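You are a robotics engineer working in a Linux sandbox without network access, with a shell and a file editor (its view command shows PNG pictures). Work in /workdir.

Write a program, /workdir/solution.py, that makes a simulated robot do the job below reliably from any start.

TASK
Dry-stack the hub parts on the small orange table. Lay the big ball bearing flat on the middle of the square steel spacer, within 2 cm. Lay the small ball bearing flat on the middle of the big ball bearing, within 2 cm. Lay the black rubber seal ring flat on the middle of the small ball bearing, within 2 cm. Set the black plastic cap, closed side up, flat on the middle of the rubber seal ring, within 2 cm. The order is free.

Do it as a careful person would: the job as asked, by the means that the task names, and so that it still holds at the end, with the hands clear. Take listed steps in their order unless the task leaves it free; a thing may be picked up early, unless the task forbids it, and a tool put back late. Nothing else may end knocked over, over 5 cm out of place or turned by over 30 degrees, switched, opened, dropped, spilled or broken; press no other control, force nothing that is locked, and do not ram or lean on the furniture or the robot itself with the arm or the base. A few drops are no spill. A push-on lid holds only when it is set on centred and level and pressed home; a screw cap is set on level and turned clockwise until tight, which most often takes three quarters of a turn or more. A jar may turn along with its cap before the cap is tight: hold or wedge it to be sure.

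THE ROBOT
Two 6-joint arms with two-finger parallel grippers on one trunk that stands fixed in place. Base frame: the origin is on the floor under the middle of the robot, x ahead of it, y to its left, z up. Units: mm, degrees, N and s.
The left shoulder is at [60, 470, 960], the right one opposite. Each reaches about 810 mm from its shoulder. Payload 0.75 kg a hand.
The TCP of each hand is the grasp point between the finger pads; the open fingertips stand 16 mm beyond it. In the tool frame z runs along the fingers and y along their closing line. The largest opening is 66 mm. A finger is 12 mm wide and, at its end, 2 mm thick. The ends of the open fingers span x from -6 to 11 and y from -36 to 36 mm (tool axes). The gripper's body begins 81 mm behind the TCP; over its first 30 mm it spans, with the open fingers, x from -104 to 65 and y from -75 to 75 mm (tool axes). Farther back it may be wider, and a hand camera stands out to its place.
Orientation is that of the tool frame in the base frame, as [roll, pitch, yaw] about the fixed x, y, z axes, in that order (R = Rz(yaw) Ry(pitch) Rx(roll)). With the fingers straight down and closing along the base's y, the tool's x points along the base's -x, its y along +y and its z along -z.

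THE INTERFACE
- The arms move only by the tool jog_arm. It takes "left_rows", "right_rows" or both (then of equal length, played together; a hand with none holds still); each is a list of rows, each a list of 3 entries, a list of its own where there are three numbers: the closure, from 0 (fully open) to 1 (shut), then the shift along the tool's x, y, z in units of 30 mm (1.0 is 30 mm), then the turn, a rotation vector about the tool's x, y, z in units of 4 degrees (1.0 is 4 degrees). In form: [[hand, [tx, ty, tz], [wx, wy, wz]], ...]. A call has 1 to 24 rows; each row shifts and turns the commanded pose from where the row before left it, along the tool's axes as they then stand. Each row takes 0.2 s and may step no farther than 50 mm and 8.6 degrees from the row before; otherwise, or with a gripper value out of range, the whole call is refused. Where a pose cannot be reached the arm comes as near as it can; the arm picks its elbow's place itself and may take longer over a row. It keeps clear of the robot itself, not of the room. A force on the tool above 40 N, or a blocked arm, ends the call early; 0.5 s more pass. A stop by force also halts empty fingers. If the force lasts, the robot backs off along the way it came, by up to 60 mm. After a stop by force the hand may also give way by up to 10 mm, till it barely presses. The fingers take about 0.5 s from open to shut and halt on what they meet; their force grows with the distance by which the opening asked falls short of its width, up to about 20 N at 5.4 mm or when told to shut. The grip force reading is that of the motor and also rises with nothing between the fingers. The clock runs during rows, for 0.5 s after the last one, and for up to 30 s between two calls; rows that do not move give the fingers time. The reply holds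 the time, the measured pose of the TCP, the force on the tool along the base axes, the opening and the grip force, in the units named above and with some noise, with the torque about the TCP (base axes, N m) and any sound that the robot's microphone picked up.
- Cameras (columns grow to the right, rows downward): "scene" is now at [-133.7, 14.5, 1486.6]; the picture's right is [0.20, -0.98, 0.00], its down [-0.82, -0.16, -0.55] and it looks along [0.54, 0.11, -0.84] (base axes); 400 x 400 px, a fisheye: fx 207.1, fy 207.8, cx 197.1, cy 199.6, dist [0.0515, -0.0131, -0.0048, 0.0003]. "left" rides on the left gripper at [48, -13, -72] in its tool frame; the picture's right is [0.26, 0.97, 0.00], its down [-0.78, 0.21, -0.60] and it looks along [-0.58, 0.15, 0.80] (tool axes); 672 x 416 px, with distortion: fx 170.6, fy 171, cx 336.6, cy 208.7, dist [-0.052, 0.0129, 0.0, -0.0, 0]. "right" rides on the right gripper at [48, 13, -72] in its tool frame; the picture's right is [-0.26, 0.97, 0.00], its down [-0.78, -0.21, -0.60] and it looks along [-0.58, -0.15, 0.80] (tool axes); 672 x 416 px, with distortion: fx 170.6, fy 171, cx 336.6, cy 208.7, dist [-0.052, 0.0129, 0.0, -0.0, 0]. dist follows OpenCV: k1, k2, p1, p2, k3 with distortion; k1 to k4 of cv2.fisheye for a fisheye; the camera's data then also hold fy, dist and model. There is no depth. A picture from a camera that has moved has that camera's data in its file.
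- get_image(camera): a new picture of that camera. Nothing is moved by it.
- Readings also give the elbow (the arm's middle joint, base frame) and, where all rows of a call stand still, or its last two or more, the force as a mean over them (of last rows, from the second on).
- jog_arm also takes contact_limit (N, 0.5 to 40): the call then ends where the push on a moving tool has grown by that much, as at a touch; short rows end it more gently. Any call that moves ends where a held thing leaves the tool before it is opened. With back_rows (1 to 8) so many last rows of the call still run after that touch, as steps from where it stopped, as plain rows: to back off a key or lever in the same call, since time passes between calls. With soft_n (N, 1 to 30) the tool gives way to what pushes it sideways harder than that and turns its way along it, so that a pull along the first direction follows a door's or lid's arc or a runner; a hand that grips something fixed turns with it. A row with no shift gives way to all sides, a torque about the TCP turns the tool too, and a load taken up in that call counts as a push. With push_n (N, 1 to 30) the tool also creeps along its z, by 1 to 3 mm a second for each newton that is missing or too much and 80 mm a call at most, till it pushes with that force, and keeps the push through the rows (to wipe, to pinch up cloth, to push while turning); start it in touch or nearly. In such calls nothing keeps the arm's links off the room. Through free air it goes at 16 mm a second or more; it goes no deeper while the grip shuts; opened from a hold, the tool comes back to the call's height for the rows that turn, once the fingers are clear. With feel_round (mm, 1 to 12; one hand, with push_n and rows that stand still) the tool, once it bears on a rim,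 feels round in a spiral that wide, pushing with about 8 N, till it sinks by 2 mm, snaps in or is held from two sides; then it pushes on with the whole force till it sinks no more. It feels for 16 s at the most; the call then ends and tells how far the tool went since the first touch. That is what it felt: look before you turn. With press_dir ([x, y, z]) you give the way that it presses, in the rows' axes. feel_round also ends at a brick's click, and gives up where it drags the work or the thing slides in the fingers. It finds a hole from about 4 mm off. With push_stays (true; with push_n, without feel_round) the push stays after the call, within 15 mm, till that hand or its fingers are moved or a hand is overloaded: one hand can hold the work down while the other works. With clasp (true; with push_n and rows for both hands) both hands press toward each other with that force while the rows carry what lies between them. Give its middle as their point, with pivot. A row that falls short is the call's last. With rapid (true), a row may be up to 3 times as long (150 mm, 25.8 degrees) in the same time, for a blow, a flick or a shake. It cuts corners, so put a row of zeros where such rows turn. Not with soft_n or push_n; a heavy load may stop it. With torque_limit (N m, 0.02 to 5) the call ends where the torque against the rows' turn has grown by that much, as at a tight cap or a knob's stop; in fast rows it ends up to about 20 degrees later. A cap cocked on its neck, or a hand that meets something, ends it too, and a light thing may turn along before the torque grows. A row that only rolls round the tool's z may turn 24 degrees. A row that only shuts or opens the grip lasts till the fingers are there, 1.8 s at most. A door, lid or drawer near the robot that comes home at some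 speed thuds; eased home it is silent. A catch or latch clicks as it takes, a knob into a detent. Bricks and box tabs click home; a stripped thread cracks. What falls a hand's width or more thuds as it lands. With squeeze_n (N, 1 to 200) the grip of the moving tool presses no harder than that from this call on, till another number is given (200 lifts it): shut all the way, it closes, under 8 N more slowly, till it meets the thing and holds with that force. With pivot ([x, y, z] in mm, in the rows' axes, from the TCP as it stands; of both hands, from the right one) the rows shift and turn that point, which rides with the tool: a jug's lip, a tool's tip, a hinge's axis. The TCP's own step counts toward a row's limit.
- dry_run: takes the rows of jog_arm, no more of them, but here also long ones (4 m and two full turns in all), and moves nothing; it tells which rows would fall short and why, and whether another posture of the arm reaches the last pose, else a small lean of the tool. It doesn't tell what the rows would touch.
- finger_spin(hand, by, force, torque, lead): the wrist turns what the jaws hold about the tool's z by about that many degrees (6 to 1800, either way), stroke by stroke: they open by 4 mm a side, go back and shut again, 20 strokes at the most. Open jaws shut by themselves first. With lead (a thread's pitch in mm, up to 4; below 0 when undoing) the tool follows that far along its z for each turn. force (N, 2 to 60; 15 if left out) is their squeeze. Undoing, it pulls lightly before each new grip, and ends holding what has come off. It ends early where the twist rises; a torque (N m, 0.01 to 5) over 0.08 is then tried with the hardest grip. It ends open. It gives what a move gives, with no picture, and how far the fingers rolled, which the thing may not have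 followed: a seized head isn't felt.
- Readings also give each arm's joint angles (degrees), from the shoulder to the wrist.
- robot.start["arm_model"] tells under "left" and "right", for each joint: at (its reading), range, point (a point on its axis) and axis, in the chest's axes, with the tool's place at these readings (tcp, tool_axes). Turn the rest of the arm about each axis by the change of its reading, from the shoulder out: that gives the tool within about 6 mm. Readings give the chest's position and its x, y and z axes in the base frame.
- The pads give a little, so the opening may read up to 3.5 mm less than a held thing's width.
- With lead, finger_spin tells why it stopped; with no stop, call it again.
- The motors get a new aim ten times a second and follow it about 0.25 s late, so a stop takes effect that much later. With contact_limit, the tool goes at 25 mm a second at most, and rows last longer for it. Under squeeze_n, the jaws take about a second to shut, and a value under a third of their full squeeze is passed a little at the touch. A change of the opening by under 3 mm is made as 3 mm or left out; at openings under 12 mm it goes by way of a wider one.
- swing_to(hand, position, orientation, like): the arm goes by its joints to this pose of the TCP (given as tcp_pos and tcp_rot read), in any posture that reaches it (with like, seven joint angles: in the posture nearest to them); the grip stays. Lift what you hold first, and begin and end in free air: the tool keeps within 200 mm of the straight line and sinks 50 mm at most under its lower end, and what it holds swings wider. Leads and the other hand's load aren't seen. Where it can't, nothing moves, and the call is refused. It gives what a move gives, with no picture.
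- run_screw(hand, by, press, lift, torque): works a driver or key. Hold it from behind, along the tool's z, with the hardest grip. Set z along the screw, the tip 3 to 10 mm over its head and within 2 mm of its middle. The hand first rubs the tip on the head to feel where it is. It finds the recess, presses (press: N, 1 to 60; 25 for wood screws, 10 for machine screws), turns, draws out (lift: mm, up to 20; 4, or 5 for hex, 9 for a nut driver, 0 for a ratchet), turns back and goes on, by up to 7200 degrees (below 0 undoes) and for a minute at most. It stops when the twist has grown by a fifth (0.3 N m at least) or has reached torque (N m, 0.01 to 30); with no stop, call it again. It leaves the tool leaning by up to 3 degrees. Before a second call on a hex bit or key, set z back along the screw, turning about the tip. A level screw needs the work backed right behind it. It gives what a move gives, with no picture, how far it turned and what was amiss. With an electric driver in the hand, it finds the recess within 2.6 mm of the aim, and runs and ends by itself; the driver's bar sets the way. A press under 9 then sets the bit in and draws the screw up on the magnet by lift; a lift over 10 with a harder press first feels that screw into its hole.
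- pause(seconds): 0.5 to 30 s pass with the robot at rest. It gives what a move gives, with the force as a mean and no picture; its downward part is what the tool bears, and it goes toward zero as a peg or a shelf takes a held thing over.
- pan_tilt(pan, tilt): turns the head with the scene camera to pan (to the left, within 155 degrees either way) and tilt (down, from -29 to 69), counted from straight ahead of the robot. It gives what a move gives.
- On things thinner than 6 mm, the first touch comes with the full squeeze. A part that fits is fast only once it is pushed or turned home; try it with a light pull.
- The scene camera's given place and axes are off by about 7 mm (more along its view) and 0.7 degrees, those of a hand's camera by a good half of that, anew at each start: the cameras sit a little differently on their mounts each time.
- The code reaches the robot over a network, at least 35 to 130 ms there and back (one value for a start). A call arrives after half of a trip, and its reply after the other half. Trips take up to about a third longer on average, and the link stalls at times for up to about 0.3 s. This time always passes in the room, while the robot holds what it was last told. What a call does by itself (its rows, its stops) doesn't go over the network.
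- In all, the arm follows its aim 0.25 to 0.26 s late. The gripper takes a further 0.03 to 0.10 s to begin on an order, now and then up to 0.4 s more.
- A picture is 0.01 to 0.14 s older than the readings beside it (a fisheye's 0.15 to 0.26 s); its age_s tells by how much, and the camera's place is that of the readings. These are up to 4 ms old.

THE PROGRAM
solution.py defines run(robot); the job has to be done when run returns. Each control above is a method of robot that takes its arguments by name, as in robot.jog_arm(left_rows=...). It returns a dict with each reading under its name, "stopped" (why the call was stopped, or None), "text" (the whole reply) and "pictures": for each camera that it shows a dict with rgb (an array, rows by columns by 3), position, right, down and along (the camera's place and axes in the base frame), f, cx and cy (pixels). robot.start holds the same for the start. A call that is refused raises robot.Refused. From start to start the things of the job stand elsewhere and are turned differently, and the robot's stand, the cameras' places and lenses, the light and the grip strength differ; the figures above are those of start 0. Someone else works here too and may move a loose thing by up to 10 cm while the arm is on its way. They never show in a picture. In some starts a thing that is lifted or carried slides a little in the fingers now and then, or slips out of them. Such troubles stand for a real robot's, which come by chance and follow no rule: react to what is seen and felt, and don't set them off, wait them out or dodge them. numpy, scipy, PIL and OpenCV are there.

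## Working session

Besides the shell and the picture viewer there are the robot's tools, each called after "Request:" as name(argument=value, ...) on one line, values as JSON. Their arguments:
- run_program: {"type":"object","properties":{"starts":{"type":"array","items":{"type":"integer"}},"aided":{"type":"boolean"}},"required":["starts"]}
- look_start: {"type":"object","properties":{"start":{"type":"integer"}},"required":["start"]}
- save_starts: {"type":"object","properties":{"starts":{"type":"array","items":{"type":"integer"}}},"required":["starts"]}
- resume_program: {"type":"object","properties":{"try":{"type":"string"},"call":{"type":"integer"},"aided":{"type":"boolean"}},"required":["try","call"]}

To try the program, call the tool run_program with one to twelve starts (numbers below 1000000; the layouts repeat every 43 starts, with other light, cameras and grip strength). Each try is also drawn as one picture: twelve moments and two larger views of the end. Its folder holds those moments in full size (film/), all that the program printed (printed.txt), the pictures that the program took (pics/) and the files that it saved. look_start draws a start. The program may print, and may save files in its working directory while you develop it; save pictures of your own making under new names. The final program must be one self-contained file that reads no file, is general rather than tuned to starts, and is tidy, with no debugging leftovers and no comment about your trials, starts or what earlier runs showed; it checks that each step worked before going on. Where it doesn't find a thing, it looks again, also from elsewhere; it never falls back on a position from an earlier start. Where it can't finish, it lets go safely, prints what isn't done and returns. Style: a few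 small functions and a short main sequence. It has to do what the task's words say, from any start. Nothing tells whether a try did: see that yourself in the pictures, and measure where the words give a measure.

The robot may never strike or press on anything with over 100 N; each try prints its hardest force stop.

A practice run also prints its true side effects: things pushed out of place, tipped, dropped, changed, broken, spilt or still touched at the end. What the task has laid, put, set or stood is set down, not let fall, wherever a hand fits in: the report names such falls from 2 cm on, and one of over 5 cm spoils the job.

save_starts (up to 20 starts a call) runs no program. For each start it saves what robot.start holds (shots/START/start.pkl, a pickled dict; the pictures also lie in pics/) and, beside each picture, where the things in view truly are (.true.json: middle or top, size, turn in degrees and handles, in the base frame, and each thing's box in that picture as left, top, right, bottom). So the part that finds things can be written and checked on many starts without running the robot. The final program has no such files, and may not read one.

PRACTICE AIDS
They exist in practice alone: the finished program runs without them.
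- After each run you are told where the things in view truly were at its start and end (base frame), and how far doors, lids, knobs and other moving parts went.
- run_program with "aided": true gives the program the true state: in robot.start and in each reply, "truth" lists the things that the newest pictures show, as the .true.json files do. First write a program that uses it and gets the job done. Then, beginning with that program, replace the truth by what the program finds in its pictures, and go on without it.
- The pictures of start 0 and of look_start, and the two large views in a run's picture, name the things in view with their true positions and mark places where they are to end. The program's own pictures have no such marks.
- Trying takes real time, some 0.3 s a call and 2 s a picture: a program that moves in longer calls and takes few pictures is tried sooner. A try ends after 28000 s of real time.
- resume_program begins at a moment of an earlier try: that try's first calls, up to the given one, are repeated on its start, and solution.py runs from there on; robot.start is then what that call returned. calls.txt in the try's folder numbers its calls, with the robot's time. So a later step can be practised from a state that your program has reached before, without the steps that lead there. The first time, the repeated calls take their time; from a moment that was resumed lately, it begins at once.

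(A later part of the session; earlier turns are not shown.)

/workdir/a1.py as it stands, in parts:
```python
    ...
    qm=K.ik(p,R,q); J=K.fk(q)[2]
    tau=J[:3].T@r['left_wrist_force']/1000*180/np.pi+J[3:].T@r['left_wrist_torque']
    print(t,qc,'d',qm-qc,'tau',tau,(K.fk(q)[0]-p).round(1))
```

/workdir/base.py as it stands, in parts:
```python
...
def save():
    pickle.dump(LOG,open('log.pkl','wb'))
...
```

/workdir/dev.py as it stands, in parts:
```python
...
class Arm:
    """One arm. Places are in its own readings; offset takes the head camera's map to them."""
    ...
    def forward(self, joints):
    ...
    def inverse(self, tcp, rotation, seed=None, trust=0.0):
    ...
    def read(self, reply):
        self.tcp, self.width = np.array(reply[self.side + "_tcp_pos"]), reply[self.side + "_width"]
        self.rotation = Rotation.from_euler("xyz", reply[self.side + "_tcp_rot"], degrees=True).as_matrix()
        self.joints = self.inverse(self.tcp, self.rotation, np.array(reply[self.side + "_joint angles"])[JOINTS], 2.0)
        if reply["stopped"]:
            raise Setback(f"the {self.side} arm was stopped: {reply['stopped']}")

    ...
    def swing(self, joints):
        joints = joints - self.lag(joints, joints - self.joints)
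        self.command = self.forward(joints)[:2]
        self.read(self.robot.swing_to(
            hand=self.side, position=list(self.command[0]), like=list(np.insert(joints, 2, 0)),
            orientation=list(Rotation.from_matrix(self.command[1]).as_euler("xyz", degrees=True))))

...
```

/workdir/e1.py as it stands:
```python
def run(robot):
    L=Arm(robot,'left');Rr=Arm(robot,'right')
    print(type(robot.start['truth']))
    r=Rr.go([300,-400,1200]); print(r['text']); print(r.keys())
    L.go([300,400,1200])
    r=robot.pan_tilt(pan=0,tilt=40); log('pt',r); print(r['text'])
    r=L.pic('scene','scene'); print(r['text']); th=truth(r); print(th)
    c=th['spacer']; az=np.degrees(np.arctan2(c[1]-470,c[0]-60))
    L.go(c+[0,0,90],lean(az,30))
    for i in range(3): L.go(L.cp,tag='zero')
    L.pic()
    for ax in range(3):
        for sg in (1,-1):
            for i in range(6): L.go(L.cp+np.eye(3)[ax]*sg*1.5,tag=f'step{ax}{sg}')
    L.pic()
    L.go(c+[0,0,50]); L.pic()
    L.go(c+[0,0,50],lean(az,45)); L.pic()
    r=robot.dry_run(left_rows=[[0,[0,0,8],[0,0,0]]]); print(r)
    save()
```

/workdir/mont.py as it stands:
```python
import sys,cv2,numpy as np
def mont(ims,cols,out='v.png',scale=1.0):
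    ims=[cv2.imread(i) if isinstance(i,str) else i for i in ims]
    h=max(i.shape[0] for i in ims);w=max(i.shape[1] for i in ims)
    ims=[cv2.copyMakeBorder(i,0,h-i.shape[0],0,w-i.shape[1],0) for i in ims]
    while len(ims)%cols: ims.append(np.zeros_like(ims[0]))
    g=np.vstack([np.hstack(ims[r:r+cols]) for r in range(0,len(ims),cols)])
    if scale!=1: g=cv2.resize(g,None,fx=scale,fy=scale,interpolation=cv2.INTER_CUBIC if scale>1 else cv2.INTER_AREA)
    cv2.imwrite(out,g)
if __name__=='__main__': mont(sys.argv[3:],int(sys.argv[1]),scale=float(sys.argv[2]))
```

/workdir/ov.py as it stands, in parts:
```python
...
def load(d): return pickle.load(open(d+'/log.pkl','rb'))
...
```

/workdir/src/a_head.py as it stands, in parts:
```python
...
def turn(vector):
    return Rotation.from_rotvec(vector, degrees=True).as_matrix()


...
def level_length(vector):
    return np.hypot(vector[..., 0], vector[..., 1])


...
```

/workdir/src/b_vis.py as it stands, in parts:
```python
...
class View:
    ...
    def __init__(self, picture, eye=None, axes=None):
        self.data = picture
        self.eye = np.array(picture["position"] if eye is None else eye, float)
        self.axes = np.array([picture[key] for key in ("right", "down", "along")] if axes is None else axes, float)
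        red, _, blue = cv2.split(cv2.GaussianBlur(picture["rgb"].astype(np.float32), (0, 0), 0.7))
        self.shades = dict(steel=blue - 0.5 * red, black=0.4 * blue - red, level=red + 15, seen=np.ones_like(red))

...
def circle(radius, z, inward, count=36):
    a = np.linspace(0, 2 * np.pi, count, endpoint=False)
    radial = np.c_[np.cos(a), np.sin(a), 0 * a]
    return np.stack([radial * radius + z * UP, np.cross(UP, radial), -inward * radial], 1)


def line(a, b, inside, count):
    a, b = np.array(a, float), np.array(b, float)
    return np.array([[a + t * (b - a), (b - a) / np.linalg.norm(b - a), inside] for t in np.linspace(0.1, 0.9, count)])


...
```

Request:
run_program(starts=[3,7,13,15,18,21,31,33,36,42,5,11], aided=true)

```text
start 3: the program ran to its end; ended at 204 s after 180 calls; force stops 1, the hardest at 40 N; side effects: none; picture: runs/008_start3/film.png
truly, at the start (base frame, mm): ball bearing middle [383.0, 85.0, 993.0], turned -74.0 degrees; drilled spacer middle [488.0, 78.0, 993.0], turned -147.0 degrees; ball bearing middle [346.0, -75.0, 993.0], turned 158.0 degrees; oil seal middle [646.0, 127.0, 988.0], turned -144.0 degrees; gear oil can cap middle [573.0, -106.0, 993.0], turned -162.0 degrees; gearbox jack lever middle [244.0, 138.0, 855.0], turned to -0.0 degrees (shut 0.0, open 34.0); gearbox table middle [500.0, 0.0, 848.0], slid to -0.0 (shut 0.0, open 90.0); m-twelve nut middle [678.0, -90.0, 990.0], turned -90.0 degrees
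truly, at the end (base frame, mm): ball bearing middle [489.0, 76.0, 1009.0], turned -67.0 degrees; drilled spacer middle [488.0, 78.0, 993.0], turned -147.0 degrees; ball bearing middle [497.0, 76.0, 1025.0], turned 176.0 degrees; oil seal middle [499.0, 76.0, 1036.0], turned -157.0 degrees; gear oil can cap middle [499.0, 74.0, 1048.0], turned -147.0 degrees; gearbox jack lever middle [244.0, 138.0, 855.0], turned to -0.0 degrees (shut 0.0, open 34.0)
truly, parts that move: gearbox jack lever turns from 0 (shut) to 34 (open) degrees: -0 at the start, -0 to -0 on the way, -0 at the end; gearbox table slides from 0 (shut) to 90 (open) mm: -0 at the start, -0 to -0 on the way, -0 at the end
the right arm was stopped: stopped in row 3 (right hand): the force on the tool passed its limit at 40 N (the readings are from after the stop); the commanded pose is now the measured one
the fingers missed the cap

start 7: the program ran to its end; ended at 158 s after 140 calls; force stops 3, the hardest at 40 N; side effects: fluid can cap is still touched; picture: runs/008_start7/film.png
truly, at the start (base frame, mm): ball bearing middle [343.0, 83.0, 993.0], turned 14.0 degrees; drilled spacer middle [588.0, 27.0, 993.0], turned 87.0 degrees; ball bearing middle [425.0, -102.0, 993.0], turned -120.0 degrees; oil seal middle [571.0, 142.0, 988.0], turned -131.0 degrees; gear oil can cap middle [596.0, -78.0, 993.0], turned -120.0 degrees; gearbox jack lever middle [244.0, 138.0, 855.0], turned to -0.0 degrees (shut 0.0, open 34.0); gearbox table middle [500.0, 0.0, 848.0], slid to -0.0 (shut 0.0, open 90.0); m-twelve nut middle [683.0, -90.0, 990.0], turned -90.0 degrees
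truly, at the end (base frame, mm): ball bearing middle [589.0, 27.0, 1009.0], turned 30.0 degrees; drilled spacer middle [588.0, 27.0, 993.0], turned 87.0 degrees; ball bearing middle [589.0, 26.0, 1025.0], turned -103.0 degrees; oil seal middle [588.0, 27.0, 1036.0], turned -138.0 degrees; gear oil can cap middle [581.0, 22.0, 1101.0], turned -114.0 degrees; m-twelve nut middle [683.0, -90.0, 990.0], turned -90.0 degrees; gearbox table middle [500.0, 0.0, 848.0], slid to -0.0 (shut 0.0, open 90.0); gearbox jack lever middle [244.0, 138.0, 855.0], turned to -0.0 degrees (shut 0.0, open 34.0)
truly, parts that move: gearbox jack lever turns from 0 (shut) to 34 (open) degrees: -0 at the start, -0 to -0 on the way, -0 at the end; gearbox table slides from 0 (shut) to 90 (open) mm: -0 at the start, -0 to -0 on the way, -0 at the end
the left arm was stopped: stopped in row 3 (left hand): the force on the tool passed its limit at 40 N (the readings are from after the stop); the commanded pose is now the measured one
the right arm was stopped: stopped in row 3 (right hand): the force on the tool passed its limit at 40 N (the readings are from after the stop); the commanded pose is now the measured one
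CRASH Setback('the right arm was stopped: stopped (right hand): the force on the tool passed its limit at 40 N (the readings are from after the stop); the commanded pose is now the measured one')

start 13: the program ran to its end; ended at 20 s after 22 calls; force stops 2, the hardest at 40 N; side effects: stock bearing is still touched; picture: runs/008_start13/film.png
truly, at the start (base frame, mm): ball bearing middle [583.0, -24.0, 993.0], turned -9.0 degrees; drilled spacer middle [457.0, 83.0, 993.0], turned 55.0 degrees; ball bearing middle [630.0, 72.0, 993.0], turned -27.0 degrees; oil seal middle [445.0, -92.0, 988.0], turned -60.0 degrees; gear oil can cap middle [416.0, 176.0, 993.0], turned -46.0 degrees; m-twelve nut middle [363.0, 140.0, 990.0], turned 90.0 degrees; gearbox table middle [450.0, 50.0, 848.0], slid to -0.0 (shut 0.0, open 90.0)
truly, at the end (base frame, mm): ball bearing middle [582.0, -25.0, 1029.0], turned -6.0 degrees; drilled spacer middle [457.0, 83.0, 993.0], turned 55.0 degrees; ball bearing middle [630.0, 72.0, 993.0], turned -27.0 degrees; oil seal middle [445.0, -92.0, 989.0], turned -60.0 degrees; gear oil can cap middle [416.0, 176.0, 993.0], turned -46.0 degrees; gearbox jack lever middle [706.0, -88.0, 855.0], turned to -0.0 degrees (shut 0.0, open 34.0); gearbox table middle [450.0, 50.0, 848.0], slid to -0.0 (shut 0.0, open 90.0); m-twelve nut middle [363.0, 140.0, 990.0], turned 90.0 degrees
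truly, parts that move: gearbox table slides from 0 (shut) to 90 (open) mm: -0 at the start, -0 to -0 on the way, -0 at the end; gearbox jack lever turns from 0 (shut) to 34 (open) degrees: -0 at the start, -0 to -0 on the way, -0 at the end
the right arm was stopped: stopped in row 5 (right hand): the force on the tool passed its limit at 40 N (the readings are from after the stop); the commanded pose is now the measured one
CRASH Setback('the right arm was stopped: stopped (right hand): the force on the tool passed its limit at 40 N (the readings are from after the stop); the commanded pose is now the measured one')

start 15: the program ran to its end; ended at 238 s after 207 calls; force stops 3, the hardest at 40 N; side effects: none; picture: runs/008_start15/film.png
truly, at the start (base frame, mm): ball bearing middle [376.0, 52.0, 993.0], turned -2.0 degrees; drilled spacer middle [622.0, 23.0, 993.0], turned -27.0 degrees; ball bearing middle [412.0, -66.0, 993.0], turned 168.0 degrees; oil seal middle [527.0, 105.0, 988.0], turned -135.0 degrees; gear oil can cap middle [526.0, -95.0, 993.0], turned -66.0 degrees; gearbox jack lever middle [244.0, 138.0, 855.0], turned to -0.0 degrees (shut 0.0, open 34.0); gearbox table middle [500.0, 0.0, 848.0], slid to -0.0 (shut 0.0, open 90.0)
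truly, at the end (base frame, mm): ball bearing middle [622.0, 23.0, 1009.0], turned 14.0 degrees; drilled spacer middle [622.0, 23.0, 993.0], turned -27.0 degrees; ball bearing middle [626.0, 22.0, 1025.0], turned -171.0 degrees; oil seal middle [627.0, 21.0, 1036.0], turned -134.0 degrees; gear oil can cap middle [625.0, 22.0, 1048.0], turned -53.0 degrees
truly, parts that move: gearbox jack lever turns from 0 (shut) to 34 (open) degrees: -0 at the start, -0 to -0 on the way, -0 at the end; gearbox table slides from 0 (shut) to 90 (open) mm: -0 at the start, -0 to -0 on the way, -0 at the end
the left arm was stopped: stopped in row 3 (left hand): the force on the tool passed its limit at 40 N (the readings are from after the stop); the commanded pose is now the measured one
the left arm was stopped: stopped in row 3 (left hand): the force on the tool passed its limit at 40 N (the readings are from after the stop); the commanded pose is now the measured one
the left arm was stopped: stopped in row 3 (left hand): the force on the tool passed its limit at 40 N (the readings are from after the stop); the commanded pose is now the measured one

start 18: the program ran to its end; ended at 133 s after 125 calls; force stops 0; side effects: none; picture: runs/008_start18/film.png
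truly, at the start (base frame, mm): ball bearing middle [376.0, 127.0, 993.0], turned -105.0 degrees; drilled spacer middle [350.0, -21.0, 993.0], turned 158.0 degrees; ball bearing middle [401.0, -102.0, 993.0], turned 9.0 degrees; oil seal middle [612.0, 117.0, 988.0], turned 40.0 degrees; gear oil can cap middle [561.0, 6.0, 993.0], turned 139.0 degrees; gearbox jack lever middle [244.0, 138.0, 855.0], turned to -0.0 degrees (shut 0.0, open 34.0); gearbox table middle [500.0, 0.0, 848.0], slid to -0.0 (shut 0.0, open 90.0); m-twelve nut middle [667.0, -90.0, 990.0], turned -90.0 degrees
truly, at the end (base frame, mm): ball bearing middle [353.0, -26.0, 1009.0], turned -119.0 degrees; drilled spacer middle [350.0, -21.0, 993.0], turned 158.0 degrees; ball bearing middle [352.0, -25.0, 1025.0], turned 18.0 degrees; oil seal middle [352.0, -24.0, 1036.0], turned 14.0 degrees; gear oil can cap middle [352.0, -23.0, 1048.0], turned 123.0 degrees; gearbox jack lever middle [244.0, 138.0, 855.0], turned to -0.0 degrees (shut 0.0, open 34.0)
truly, parts that move: gearbox jack lever turns from 0 (shut) to 34 (open) degrees: -0 at the start, -0 to -0 on the way, -0 at the end; gearbox table slides from 0 (shut) to 90 (open) mm: -0 at the start, -0 to -0 on the way, -0 at the end

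start 21: the program ran to its end; ended at 80 s after 82 calls; force stops 0; side effects: none; picture: runs/008_start21/film.png
truly, at the start (base frame, mm): ball bearing middle [356.0, 25.0, 993.0], turned 135.0 degrees; drilled spacer middle [487.0, 55.0, 993.0], turned -84.0 degrees; ball bearing middle [348.0, -56.0, 993.0], turned -134.0 degrees; oil seal middle [564.0, 58.0, 988.0], turned -152.0 degrees; gear oil can cap middle [577.0, -21.0, 993.0], turned 37.0 degrees; gearbox jack lever middle [244.0, 138.0, 855.0], turned to -0.0 degrees (shut 0.0, open 34.0); gearbox table middle [500.0, 0.0, 848.0], slid to -0.0 (shut 0.0, open 90.0); m-twelve nut middle [664.0, -90.0, 990.0], turned -90.0 degrees
truly, at the end (base frame, mm): ball bearing middle [487.0, 56.0, 1009.0], turned 147.0 degrees; drilled spacer middle [487.0, 55.0, 993.0], turned -84.0 degrees; ball bearing middle [488.0, 55.0, 1025.0], turned -117.0 degrees; oil seal middle [564.0, 58.0, 989.0], turned -152.0 degrees; gear oil can cap middle [577.0, -21.0, 993.0], turned 37.0 degrees
truly, parts that move: gearbox jack lever turns from 0 (shut) to 34 (open) degrees: -0 at the start, -0 to -0 on the way, -0 at the end; gearbox table slides from 0 (shut) to 90 (open) mm: -0 at the start, -0 to -0 on the way, -0 at the end
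the left arm cannot move the seal ring

start 31: the program ran to its end; ended at 128 s after 119 calls; force stops 0; side effects: none; picture: runs/008_start31/film.png
truly, at the start (base frame, mm): ball bearing middle [406.0, -57.0, 993.0], turned 11.0 degrees; drilled spacer middle [582.0, 15.0, 993.0], turned 66.0 degrees; ball bearing middle [538.0, 144.0, 993.0], turned 80.0 degrees; oil seal middle [284.0, 27.0, 988.0], turned -120.0 degrees; gear oil can cap middle [307.0, 131.0, 993.0], turned 85.0 degrees; m-twelve nut middle [260.0, 140.0, 990.0], turned 90.0 degrees; gearbox table middle [450.0, 50.0, 848.0], slid to -0.0 (shut 0.0, open 90.0)
truly, at the end (base frame, mm): ball bearing middle [581.0, 15.0, 1009.0], turned 28.0 degrees; drilled spacer middle [582.0, 15.0, 993.0], turned 66.0 degrees; ball bearing middle [583.0, 14.0, 1025.0], turned 72.0 degrees; oil seal middle [582.0, 15.0, 1036.0], turned -98.0 degrees; gear oil can cap middle [582.0, 15.0, 1048.0], turned 89.0 degrees
truly, parts that move: gearbox table slides from 0 (shut) to 90 (open) mm: -0 at the start, -0 to -0 on the way, -0 at the end; gearbox jack lever turns from 0 (shut) to 34 (open) degrees: -0 at the start, -0 to -0 on the way, -0 at the end

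start 33: the program ran to its end; ended at 143 s after 133 calls; force stops 0; side effects: none; picture: runs/008_start33/film.png
truly, at the start (base frame, mm): ball bearing middle [347.0, 8.0, 993.0], turned -113.0 degrees; drilled spacer middle [461.0, 27.0, 993.0], turned -102.0 degrees; ball bearing middle [455.0, -98.0, 993.0], turned -165.0 degrees; oil seal middle [462.0, 202.0, 988.0], turned 139.0 degrees; gear oil can cap middle [627.0, -2.0, 993.0], turned -104.0 degrees; gearbox jack lever middle [217.0, -13.0, 855.0], turned to -0.0 degrees (shut 0.0, open 34.0); m-twelve nut middle [606.0, 54.0, 990.0], turned -45.0 degrees; gearbox table middle [495.0, 71.0, 848.0], slid to -0.0 (shut 0.0, open 90.0)
truly, at the end (base frame, mm): ball bearing middle [462.0, 25.0, 1009.0], turned -103.0 degrees; drilled spacer middle [461.0, 27.0, 993.0], turned -102.0 degrees; ball bearing middle [466.0, 27.0, 1025.0], turned -157.0 degrees; oil seal middle [466.0, 27.0, 1036.0], turned 125.0 degrees; gear oil can cap middle [466.0, 28.0, 1048.0], turned -93.0 degrees
truly, parts that move: gearbox jack lever turns from 0 (shut) to 34 (open) degrees: -0 at the start, -0 to -0 on the way, -0 at the end; gearbox table slides from 0 (shut) to 90 (open) mm: -0 at the start, -0 to -0 on the way, -0 at the end; gearbox jack release valve turns from 0 (shut) to 90 (open) degrees: 0 at the start, 0 to 0 on the way, 0 at the end

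start 36: the program ran to its end; ended at 162 s after 151 calls; force stops 0; side effects: none; picture: runs/008_start36/film.png
truly, at the start (base frame, mm): ball bearing middle [431.0, 49.0, 993.0], turned -131.0 degrees; drilled spacer middle [556.0, 48.0, 993.0], turned 79.0 degrees; ball bearing middle [479.0, -120.0, 993.0], turned -109.0 degrees; oil seal middle [632.0, 89.0, 988.0], turned -82.0 degrees; gear oil can cap middle [645.0, -74.0, 993.0], turned -36.0 degrees; gearbox jack lever middle [294.0, 88.0, 855.0], turned to -0.0 degrees (shut 0.0, open 34.0); gearbox table middle [550.0, -50.0, 848.0], slid to -0.0 (shut 0.0, open 90.0)
truly, at the end (base frame, mm): ball bearing middle [556.0, 45.0, 1009.0], turned -123.0 degrees; drilled spacer middle [556.0, 48.0, 993.0], turned 79.0 degrees; ball bearing middle [556.0, 45.0, 1025.0], turned -95.0 degrees; oil seal middle [553.0, 46.0, 1036.0], turned -50.0 degrees; gear oil can cap middle [554.0, 46.0, 1048.0], turned -23.0 degrees
truly, parts that move: gearbox jack lever turns from 0 (shut) to 34 (open) degrees: -0 at the start, -0 to -0 on the way, -0 at the end; gearbox table slides from 0 (shut) to 90 (open) mm: -0 at the start, -0 to -0 on the way, -0 at the end
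the fingers missed the seal ring

start 42: the program ran to its end; ended at 144 s after 135 calls; force stops 2, the hardest at 40 N; side effects: none; picture: runs/008_start42/film.png
truly, at the start (base frame, mm): ball bearing middle [447.0, 58.0, 993.0], turned 14.0 degrees; drilled spacer middle [617.0, -8.0, 993.0], turned 91.0 degrees; ball bearing middle [436.0, -88.0, 993.0], turned 84.0 degrees; oil seal middle [521.0, 9.0, 988.0], turned 76.0 degrees; gear oil can cap middle [505.0, -59.0, 993.0], turned -30.0 degrees; gearbox jack lever middle [294.0, 88.0, 855.0], turned to -0.0 degrees (shut 0.0, open 34.0); gearbox table middle [550.0, -50.0, 848.0], slid to -0.0 (shut 0.0, open 90.0)
truly, at the end (base frame, mm): ball bearing middle [621.0, -3.0, 1009.0], turned -7.0 degrees; drilled spacer middle [617.0, -8.0, 993.0], turned 91.0 degrees; ball bearing middle [620.0, -3.0, 1025.0], turned 83.0 degrees; oil seal middle [620.0, -3.0, 1036.0], turned 82.0 degrees; gear oil can cap middle [505.0, -59.0, 993.0], turned -30.0 degrees
truly, parts that move: gearbox jack lever turns from 0 (shut) to 34 (open) degrees: -0 at the start, -0 to -0 on the way, -0 at the end; gearbox table slides from 0 (shut) to 90 (open) mm: -0 at the start, -0 to -0 on the way, -0 at the end; gearbox jack release valve turns from 0 (shut) to 90 (open) degrees: 0 at the start, 0 to 0 on the way, 0 at the end
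the left arm was stopped: stopped in row 3 (left hand): the force on the tool passed its limit at 40 N (the readings are from after the stop); the commanded pose is now the measured one
the left arm was stopped: stopped in row 3 (left hand): the force on the tool passed its limit at 40 N (the readings are from after the stop); the commanded pose is now the measured one

start 5: the program ran to its end; ended at 142 s after 131 calls; force stops 0; side effects: none; picture: runs/008_start5/film.png
truly, at the start (base frame, mm): ball bearing middle [406.0, -59.0, 993.0], turned -41.0 degrees; drilled spacer middle [528.0, -84.0, 993.0], turned 27.0 degrees; ball bearing middle [372.0, -161.0, 993.0], turned -48.0 degrees; oil seal middle [475.0, 53.0, 988.0], turned -46.0 degrees; gear oil can cap middle [500.0, -176.0, 993.0], turned -38.0 degrees; m-twelve nut middle [616.0, -140.0, 990.0], turned -90.0 degrees; gearbox jack lever middle [294.0, 88.0, 855.0], turned to -0.0 degrees (shut 0.0, open 34.0); gearbox table middle [550.0, -50.0, 848.0], slid to -0.0 (shut 0.0, open 90.0)
truly, at the end (base frame, mm): ball bearing middle [532.0, -83.0, 1009.0], turned -53.0 degrees; drilled spacer middle [528.0, -84.0, 993.0], turned 27.0 degrees; gear oil can cap middle [533.0, -81.0, 1048.0], turned -32.0 degrees
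truly, parts that move: gearbox jack lever turns from 0 (shut) to 34 (open) degrees: -0 at the start, -0 to -0 on the way, -0 at the end; gearbox table slides from 0 (shut) to 90 (open) mm: -0 at the start, -0 to -0 on the way, -0 at the end; gearbox jack release valve turns from 0 (shut) to 90 (open) degrees: 0 at the start, 0 to 0 on the way, 0 at the end

start 11: the program ran to its end; ended at 129 s after 125 calls; force stops 0; side effects: none; picture: runs/008_start11/film.png
truly, at the start (base frame, mm): ball bearing middle [335.0, 148.0, 993.0], turned 94.0 degrees; drilled spacer middle [359.0, 39.0, 993.0], turned -102.0 degrees; ball bearing middle [428.0, -113.0, 993.0], turned 98.0 degrees; oil seal middle [444.0, 85.0, 988.0], turned 107.0 degrees; gear oil can cap middle [492.0, -124.0, 993.0], turned -167.0 degrees; gearbox jack lever middle [244.0, 138.0, 855.0], turned to -0.0 degrees (shut 0.0, open 34.0); m-twelve nut middle [563.0, -90.0, 990.0], turned -90.0 degrees; gearbox table middle [500.0, 0.0, 848.0], slid to -0.0 (shut 0.0, open 90.0)
truly, at the end (base frame, mm): ball bearing middle [360.0, 38.0, 1009.0], turned 88.0 degrees; drilled spacer middle [359.0, 39.0, 993.0], turned -102.0 degrees; ball bearing middle [362.0, 37.0, 1025.0], turned 114.0 degrees; oil seal middle [361.0, 36.0, 1036.0], turned 105.0 degrees; gear oil can cap middle [363.0, 37.0, 1048.0], turned -152.0 degrees
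truly, parts that move: gearbox jack lever turns from 0 (shut) to 34 (open) degrees: -0 at the start, -0 to -0 on the way, -0 at the end; gearbox table slides from 0 (shut) to 90 (open) mm: -0 at the start, -0 to -0 on the way, -0 at the end; gearbox jack release valve turns from 0 (shut) to 90 (open) degrees: 0 at the start, 0 to 0 on the way, 0 at the end
```

```bash
cd /workdir; cat > t9.py <<'E'
from ov import *
for d in sorted(glob.glob('runs/'+sys.argv[1])):
    L=load(d);prev=None
    for i,(kind,tag,kw,r,k) in enumerate(L):
        if kind=='call' and r.get('stopped'):
            h='left' if 'left hand' in r['stopped'] else 'right'
            notes=[x[1] for x in L[max(0,i-4):i] if x[0]=='note']
            print(d[5:],k,tag,notes,r['stopped'][:30],'\n   before',prev[h+'_tcp_pos'],prev[h+'_joint angles'],prev[h+'_wrist_force'],'\n   after ',r[h+'_tcp_pos'],r[h+'_joint angles'],r[h+'_wrist_force'])
            if tag=='jog_arm': print('   rows',[(np.round(np.array(x[1])*30).tolist(),np.round(np.array(x[2])*4,1).tolist()) for x in kw[h+'_rows'][:5]])
        if kind=='call' and 'left_tcp_pos' in r: prev=r
E
python3 t9.py '008*'
```

```text
008_start13 20 jog_arm ['down', 'grip'] stopped in row 5 (right hand): 
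   before [576.8, -26.2, 1016.0] [40.4, 44.9, 0.0, 37.9, 1.1, 56.8, -0.2] [-10.2, -8.4, 0.8] 
   after  [574.6, -28.5, 1044.6] [40.4, 42.6, 0.0, 37.7, 0.9, 57.0, -0.2] [-10.1, -9.7, -7.5]
   rows [([-9.0, -0.0, -12.0], [0.1, -1.1, -0.1]), ([-8.0, 0.0, -11.0], [-0.0, -1.2, -0.0]), ([-6.0, 0.0, -8.0], [-0.0, -0.8, -0.0]), ([-6.0, 0.0, -8.0], [-0.0, -0.8, -0.0]), ([0.0, 0.0, 0.0], [0.0, 0.0, 0.0])]
008_start13 22 swing_to ['grip', 'setback'] stopped (right hand): the forc 
   before [574.6, -28.5, 1044.6] [40.4, 42.6, 0.0, 37.7, 0.9, 57.0, -0.2] [-10.1, -9.7, -7.5] 
   after  [573.8, -29.3, 1051.5] [40.4, 41.8, 0.0, 38.1, 0.8, 56.7, -0.2] [-12.5, -10.9, -5.7]
008_start15 54 jog_arm ['lifted'] stopped in row 3 (left hand):  
   before [616.7, 38.4, 1080.3] [37.4, 41.7, 0.0, 38.9, 2.2, 44.0, -0.5] [-27.5, 21.0, -11.7] 
   after  [617.3, 40.0, 1082.7] [37.4, 41.4, 0.0, 39.2, 1.6, 43.8, 0.2] [-7.0, 5.5, -4.2]
   rows [([-14.0, -1.0, -15.0], [0.1, -1.5, 0.2]), ([-7.0, 0.0, -6.0], [-0.0, -0.8, -0.1]), ([0.0, 0.0, 0.0], [0.0, 0.0, 0.0])]
008_start15 82 jog_arm ['measure', 'aim'] stopped in row 3 (left hand):  
   before [616.6, 39.8, 1081.7] [37.3, 41.4, 0.0, 39.2, 2.1, 44.0, -0.3] [21.7, -17.3, 3.0] 
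   after  [614.4, 40.0, 1082.1] [37.4, 40.8, 0.0, 40.1, 1.9, 43.7, -0.2] [-25.7, 19.5, -12.7]
   rows [([2.0, -3.0, 3.0], [0.3, 0.3, -0.0]), ([-2.0, -3.0, -4.0], [0.2, -0.5, 0.2]), ([0.0, 0.0, 0.0], [0.0, 0.0, 0.0])]
008_start15 169 jog_arm ['lifted'] stopped in row 3 (left hand):  
   before [618.0, 38.0, 1103.4] [37.4, 42.1, 0.0, 34.6, 1.5, 46.0, -0.2] [-23.6, 17.0, -11.1] 
   after  [617.7, 38.4, 1102.5] [37.4, 42.1, 0.0, 34.8, 1.5, 45.9, -0.2] [-3.5, 2.4, -1.7]
   rows [([-13.0, -2.0, -14.0], [0.2, -1.2, 0.1]), ([-2.0, 0.0, -3.0], [-0.0, -0.6, -0.0]), ([0.0, 0.0, 0.0], [0.0, 0.0, 0.0])]
008_start3 125 jog_arm ['measure', 'placed'] stopped in row 3 (right hand): 
   before [484.4, 62.1, 1110.2] [50.7, 38.8, 0.0, 36.2, 2.9, 53.5, -0.1] [20.4, 25.2, 8.1] 
   after  [482.4, 58.5, 1124.7] [50.7, 37.1, 0.0, 37.2, 3.0, 52.8, -0.2] [-10.6, -11.1, -4.6]
   rows [([0.0, -0.0, 1.0], [-0.0, 0.1, -0.0]), ([-15.0, 1.0, -19.0], [-0.1, -2.0, -0.1]), ([-13.0, 1.0, -16.0], [-0.1, -1.7, -0.1]), ([0.0, 0.0, 0.0], [0.0, 0.0, 0.0])]
008_start42 89 jog_arm ['measure', 'aim'] stopped in row 3 (left hand):  
   before [617.7, 12.7, 1081.1] [39.4, 48.3, 0.0, 27.2, -0.4, 47.7, 0.0] [-25.3, 20.4, -9.0] 
   after  [615.5, 12.8, 1084.4] [39.7, 46.3, 0.0, 30.8, -1.1, 45.1, 0.4] [-25.1, 19.1, -10.3]
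   rows [([-17.0, 1.0, -19.0], [0.1, -1.6, -0.1]), ([-8.0, -1.0, -5.0], [-0.1, -2.2, 0.4]), ([0.0, 0.0, 0.0], [0.0, 0.0, 0.0])]
008_start42 129 jog_arm ['measure', 'placed'] stopped in row 3 (left hand):  
   before [617.9, 13.4, 1099.4] [39.5, 46.3, 0.0, 29.0, -1.1, 45.0, 0.0] [19.4, -16.2, 2.9] 
   after  [617.0, 13.6, 1105.1] [39.5, 45.8, 0.0, 29.3, -1.0, 44.6, 0.0] [7.7, -7.0, 6.1]
   rows [([3.0, 1.0, 3.0], [-0.1, 0.4, 0.1]), ([-18.0, 0.0, -17.0], [-0.0, -1.9, -0.0]), ([-15.0, 0.0, -13.0], [-0.0, -1.6, -0.0]), ([0.0, 0.0, 0.0], [0.0, 0.0, 0.0])]
008_start7 78 jog_arm ['lifted'] stopped in row 3 (left hand):  
   before [578.9, 33.7, 1098.7] [39.7, 39.0, 0.0, 36.9, 1.5, 54.7, -0.1] [-24.8, 20.6, -12.9] 
   after  [578.2, 33.5, 1096.4] [39.7, 39.1, 0.0, 37.1, 1.7, 54.8, -0.6] [-11.4, 11.2, -8.4]
   rows [([-13.0, 1.0, -19.0], [-0.1, -1.8, 0.1]), ([-1.0, -1.0, -3.0], [0.2, -0.1, 0.1]), ([0.0, 0.0, 0.0], [0.0, 0.0, 0.0])]
008_start7 138 jog_arm ['measure', 'aim'] stopped in row 3 (right hand): 
   before [576.5, 11.5, 1116.3] [41.5, 41.4, 0.0, 34.8, 7.3, 44.5, -0.3] [-26.2, -23.9, -13.5] 
   after  [576.9, 10.8, 1113.1] [41.4, 41.5, 0.0, 35.1, 7.8, 44.6, -0.6] [10.6, 9.7, 7.4]
   rows [([-16.0, 1.0, -17.0], [0.1, -1.6, -0.0]), ([0.0, -2.0, -2.0], [-0.1, 0.1, 0.1]), ([0.0, 0.0, 0.0], [0.0, 0.0, 0.0])]
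008_start7 140 swing_to ['aim', 'setback'] stopped (right hand): the forc 
   before [576.9, 10.8, 1113.1] [41.4, 41.5, 0.0, 35.1, 7.8, 44.6, -0.6] [10.6, 9.7, 7.4] 
   after  [574.3, 9.0, 1124.1] [41.4, 40.3, 0.0, 35.6, 8.0, 44.4, -0.6] [-16.5, -14.1, -9.9]
```

```bash
cd /workdir; cat > t10.py <<'E'
from ov import *
import matplotlib; matplotlib.use('Agg'); import matplotlib.pyplot as plt
class R: pass
rows=[]
for d in sorted(glob.glob('runs/00[78]*')):
    L=load(d); r0=R(); r0.start=L[0][3]; A={s:Arm(r0,s) for s in('left','right')}; ok={s:False for s in A}
    for kind,tag,kw,r,k in L[1:]:
        if kind!='call' or tag not in('jog_arm','swing_to'): continue
        s=kw.get('hand') or ('left' if 'left_rows' in kw else 'right'); a=A[s]
        q0=a.joints
        try: a.read(r); st=False
        except Setback: st=True
        if tag=='swing_to': a.command=np.array(kw['position']),Rotation.from_euler('xyz',kw['orientation'],degrees=True).as_matrix(); ok[s]=True
        else:
            p,Rm=a.command
            for c,t,w in kw[s+'_rows']: p=p+Rm@np.array(t)*30; Rm=Rm@turn(np.array(w)*4)
            a.command=p,Rm
        if st: ok[s]=False
        if not ok[s]: continue
        qc=a.inverse(*a.command,a.joints); J=a.forward(a.joints)[2]
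        tau=np.degrees(J[:3].T)@np.array(r[s+'_wrist_force'])/1000+J[3:].T@np.array(r[s+'_wrist_torque'])
        rows.append([int(d.split('start')[1]),s=='left',*a.joints,*(a.joints-qc),*tau,*(a.joints-q0),np.linalg.norm(r[s+'_wrist_force']),level_length(a.tcp-a.shoulder)])
X=np.array(rows);np.save('fr.npy',X)
f,ax=plt.subplots(2,4,figsize=(20,10));ax=ax.ravel()
for j in range(6): ax[j].scatter(X[:,8+j],X[:,14+j],c=X[:,4],s=6);ax[j].set_title(f'joint {j}: tau vs lag')
ax[6].scatter(X[:,4],X[:,26],s=6);ax[6].set_title('|F| vs elbow')
m=X[:,4]<45;ax[7].scatter(X[m,15],X[m,16],c=X[m,26],s=10);ax[7].set_title('tau2,tau3 -> F')
plt.tight_layout();plt.savefig('v.png',dpi=80)
E
python3 t10.py
```

```text
Traceback (most recent call last):
  File "/workdir/t10.py", line 2, in <module>
    import matplotlib; matplotlib.use('Agg'); import matplotlib.pyplot as plt
    ^^^^^^^^^^^^^^^^^
ModuleNotFoundError: No module named 'matplotlib'
```

View /workdir/v.png

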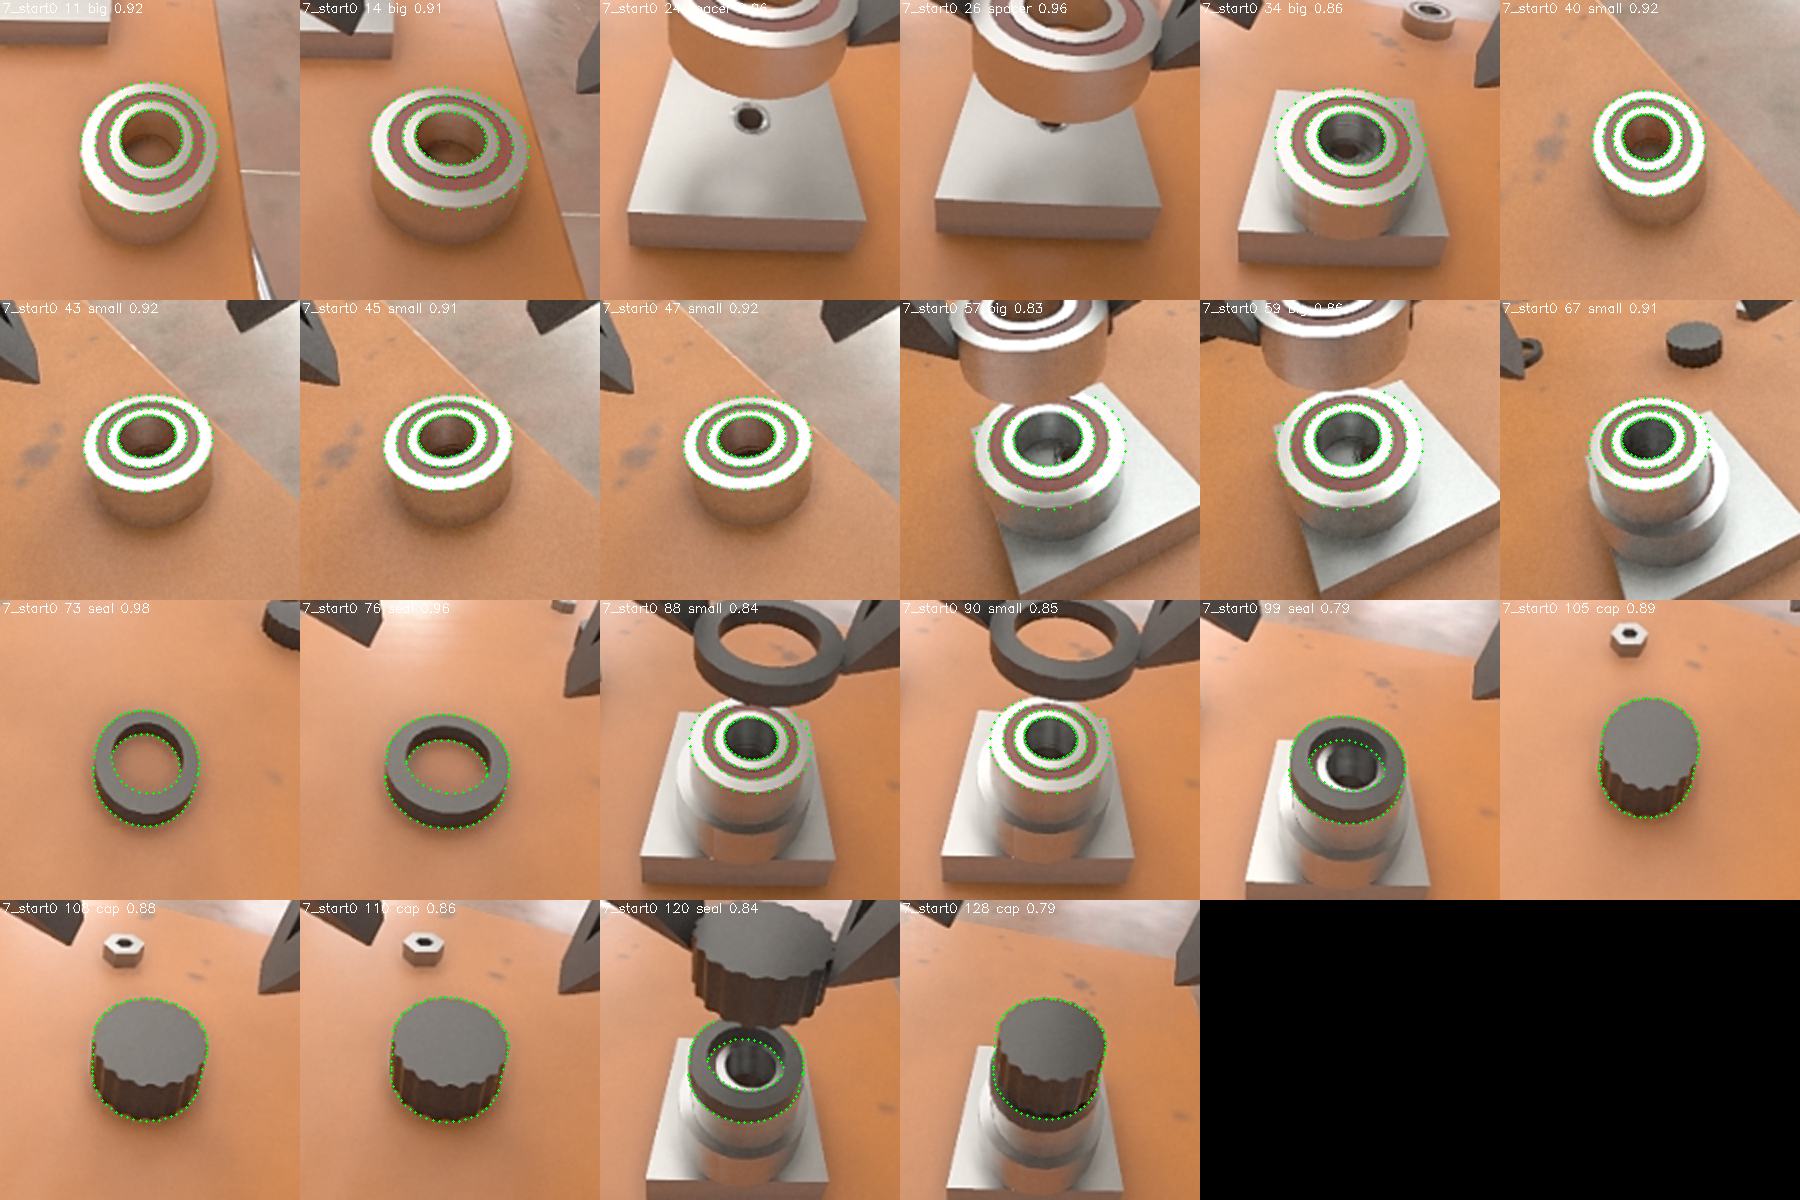

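```bash
cd /workdir; cat > plot.py <<'E'
import cv2,numpy as np
def scatter(x,y,c=None,title='',W=450,H=400):
    im=np.full((H,W,3),255,np.uint8);x=np.asarray(x,float);y=np.asarray(y,float)
    (x0,x1),(y0,y1)=[(v.min()-.03*np.ptp(v)-1e-6,v.max()+.03*np.ptp(v)+1e-6) for v in (x,y)]
    px=lambda v:int(40+(v-x0)/(x1-x0)*(W-50));py=lambda v:int(H-20-(v-y0)/(y1-y0)*(H-40))
    def ticks(a,b):
        s=10**np.floor(np.log10((b-a)/4));s*=min([1,2,5,10],key=lambda k:abs((b-a)/(s*k)-6));return np.arange(np.ceil(a/s),b/s)*s
    for t in ticks(x0,x1): cv2.line(im,(px(t),20),(px(t),H-20),(225,)*3);cv2.putText(im,f'{t:g}',(px(t)-10,H-5),0,.38,0)
    for t in ticks(y0,y1): cv2.line(im,(40,py(t)),(W,py(t)),(225,)*3);cv2.putText(im,f'{t:.3g}',(2,py(t)+4),0,.38,0)
    if c is None: col=np.zeros((len(x),3))
    else:
        c=np.asarray(c,float);col=cv2.applyColorMap(((c-c.min())/(np.ptp(c)+1e-9)*255).astype('uint8')[:,None],cv2.COLORMAP_JET)[:,0];title+=f' [{c.min():.3g}..{c.max():.3g}]'
    for a,b,k in zip(x,y,col): cv2.circle(im,(px(a),py(b)),2,tuple(int(v) for v in k),-1)
    cv2.putText(im,title,(40,14),0,.45,0);return im
E
python3 - <<'E'
s=open('/workdir/t10.py').read()
s=s.replace("import matplotlib; matplotlib.use('Agg'); import matplotlib.pyplot as plt","from plot import scatter")
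s=s[:s.index('f,ax=')]+'''ims=[scatter(X[:,8+j],X[:,14+j],X[:,4],f'joint {j}: tau vs lag') for j in range(6)]
ims.append(scatter(X[:,4],X[:,26],X[:,0],'|F| vs elbow'));m=X[:,4]<42
ims.append(scatter(X[m,15],X[m,16],X[m,26],'tau2,tau3 -> F'))
for j in (1,2,4):
    m=abs(X[:,20+j])>.3; ims.append(scatter(X[m,27],X[m,8+j],np.sign(X[m,20+j]),f'lag {j} vs reach'))
m=abs(X[:,21])>.3; ims.append(scatter(X[m,27],X[m,15],X[m,0],f'tau 1 vs reach'))
mont(ims,4)
'''
open('/workdir/t10.py','w').write(s)
E
python3 t10.py
```

```text
(no output)
```

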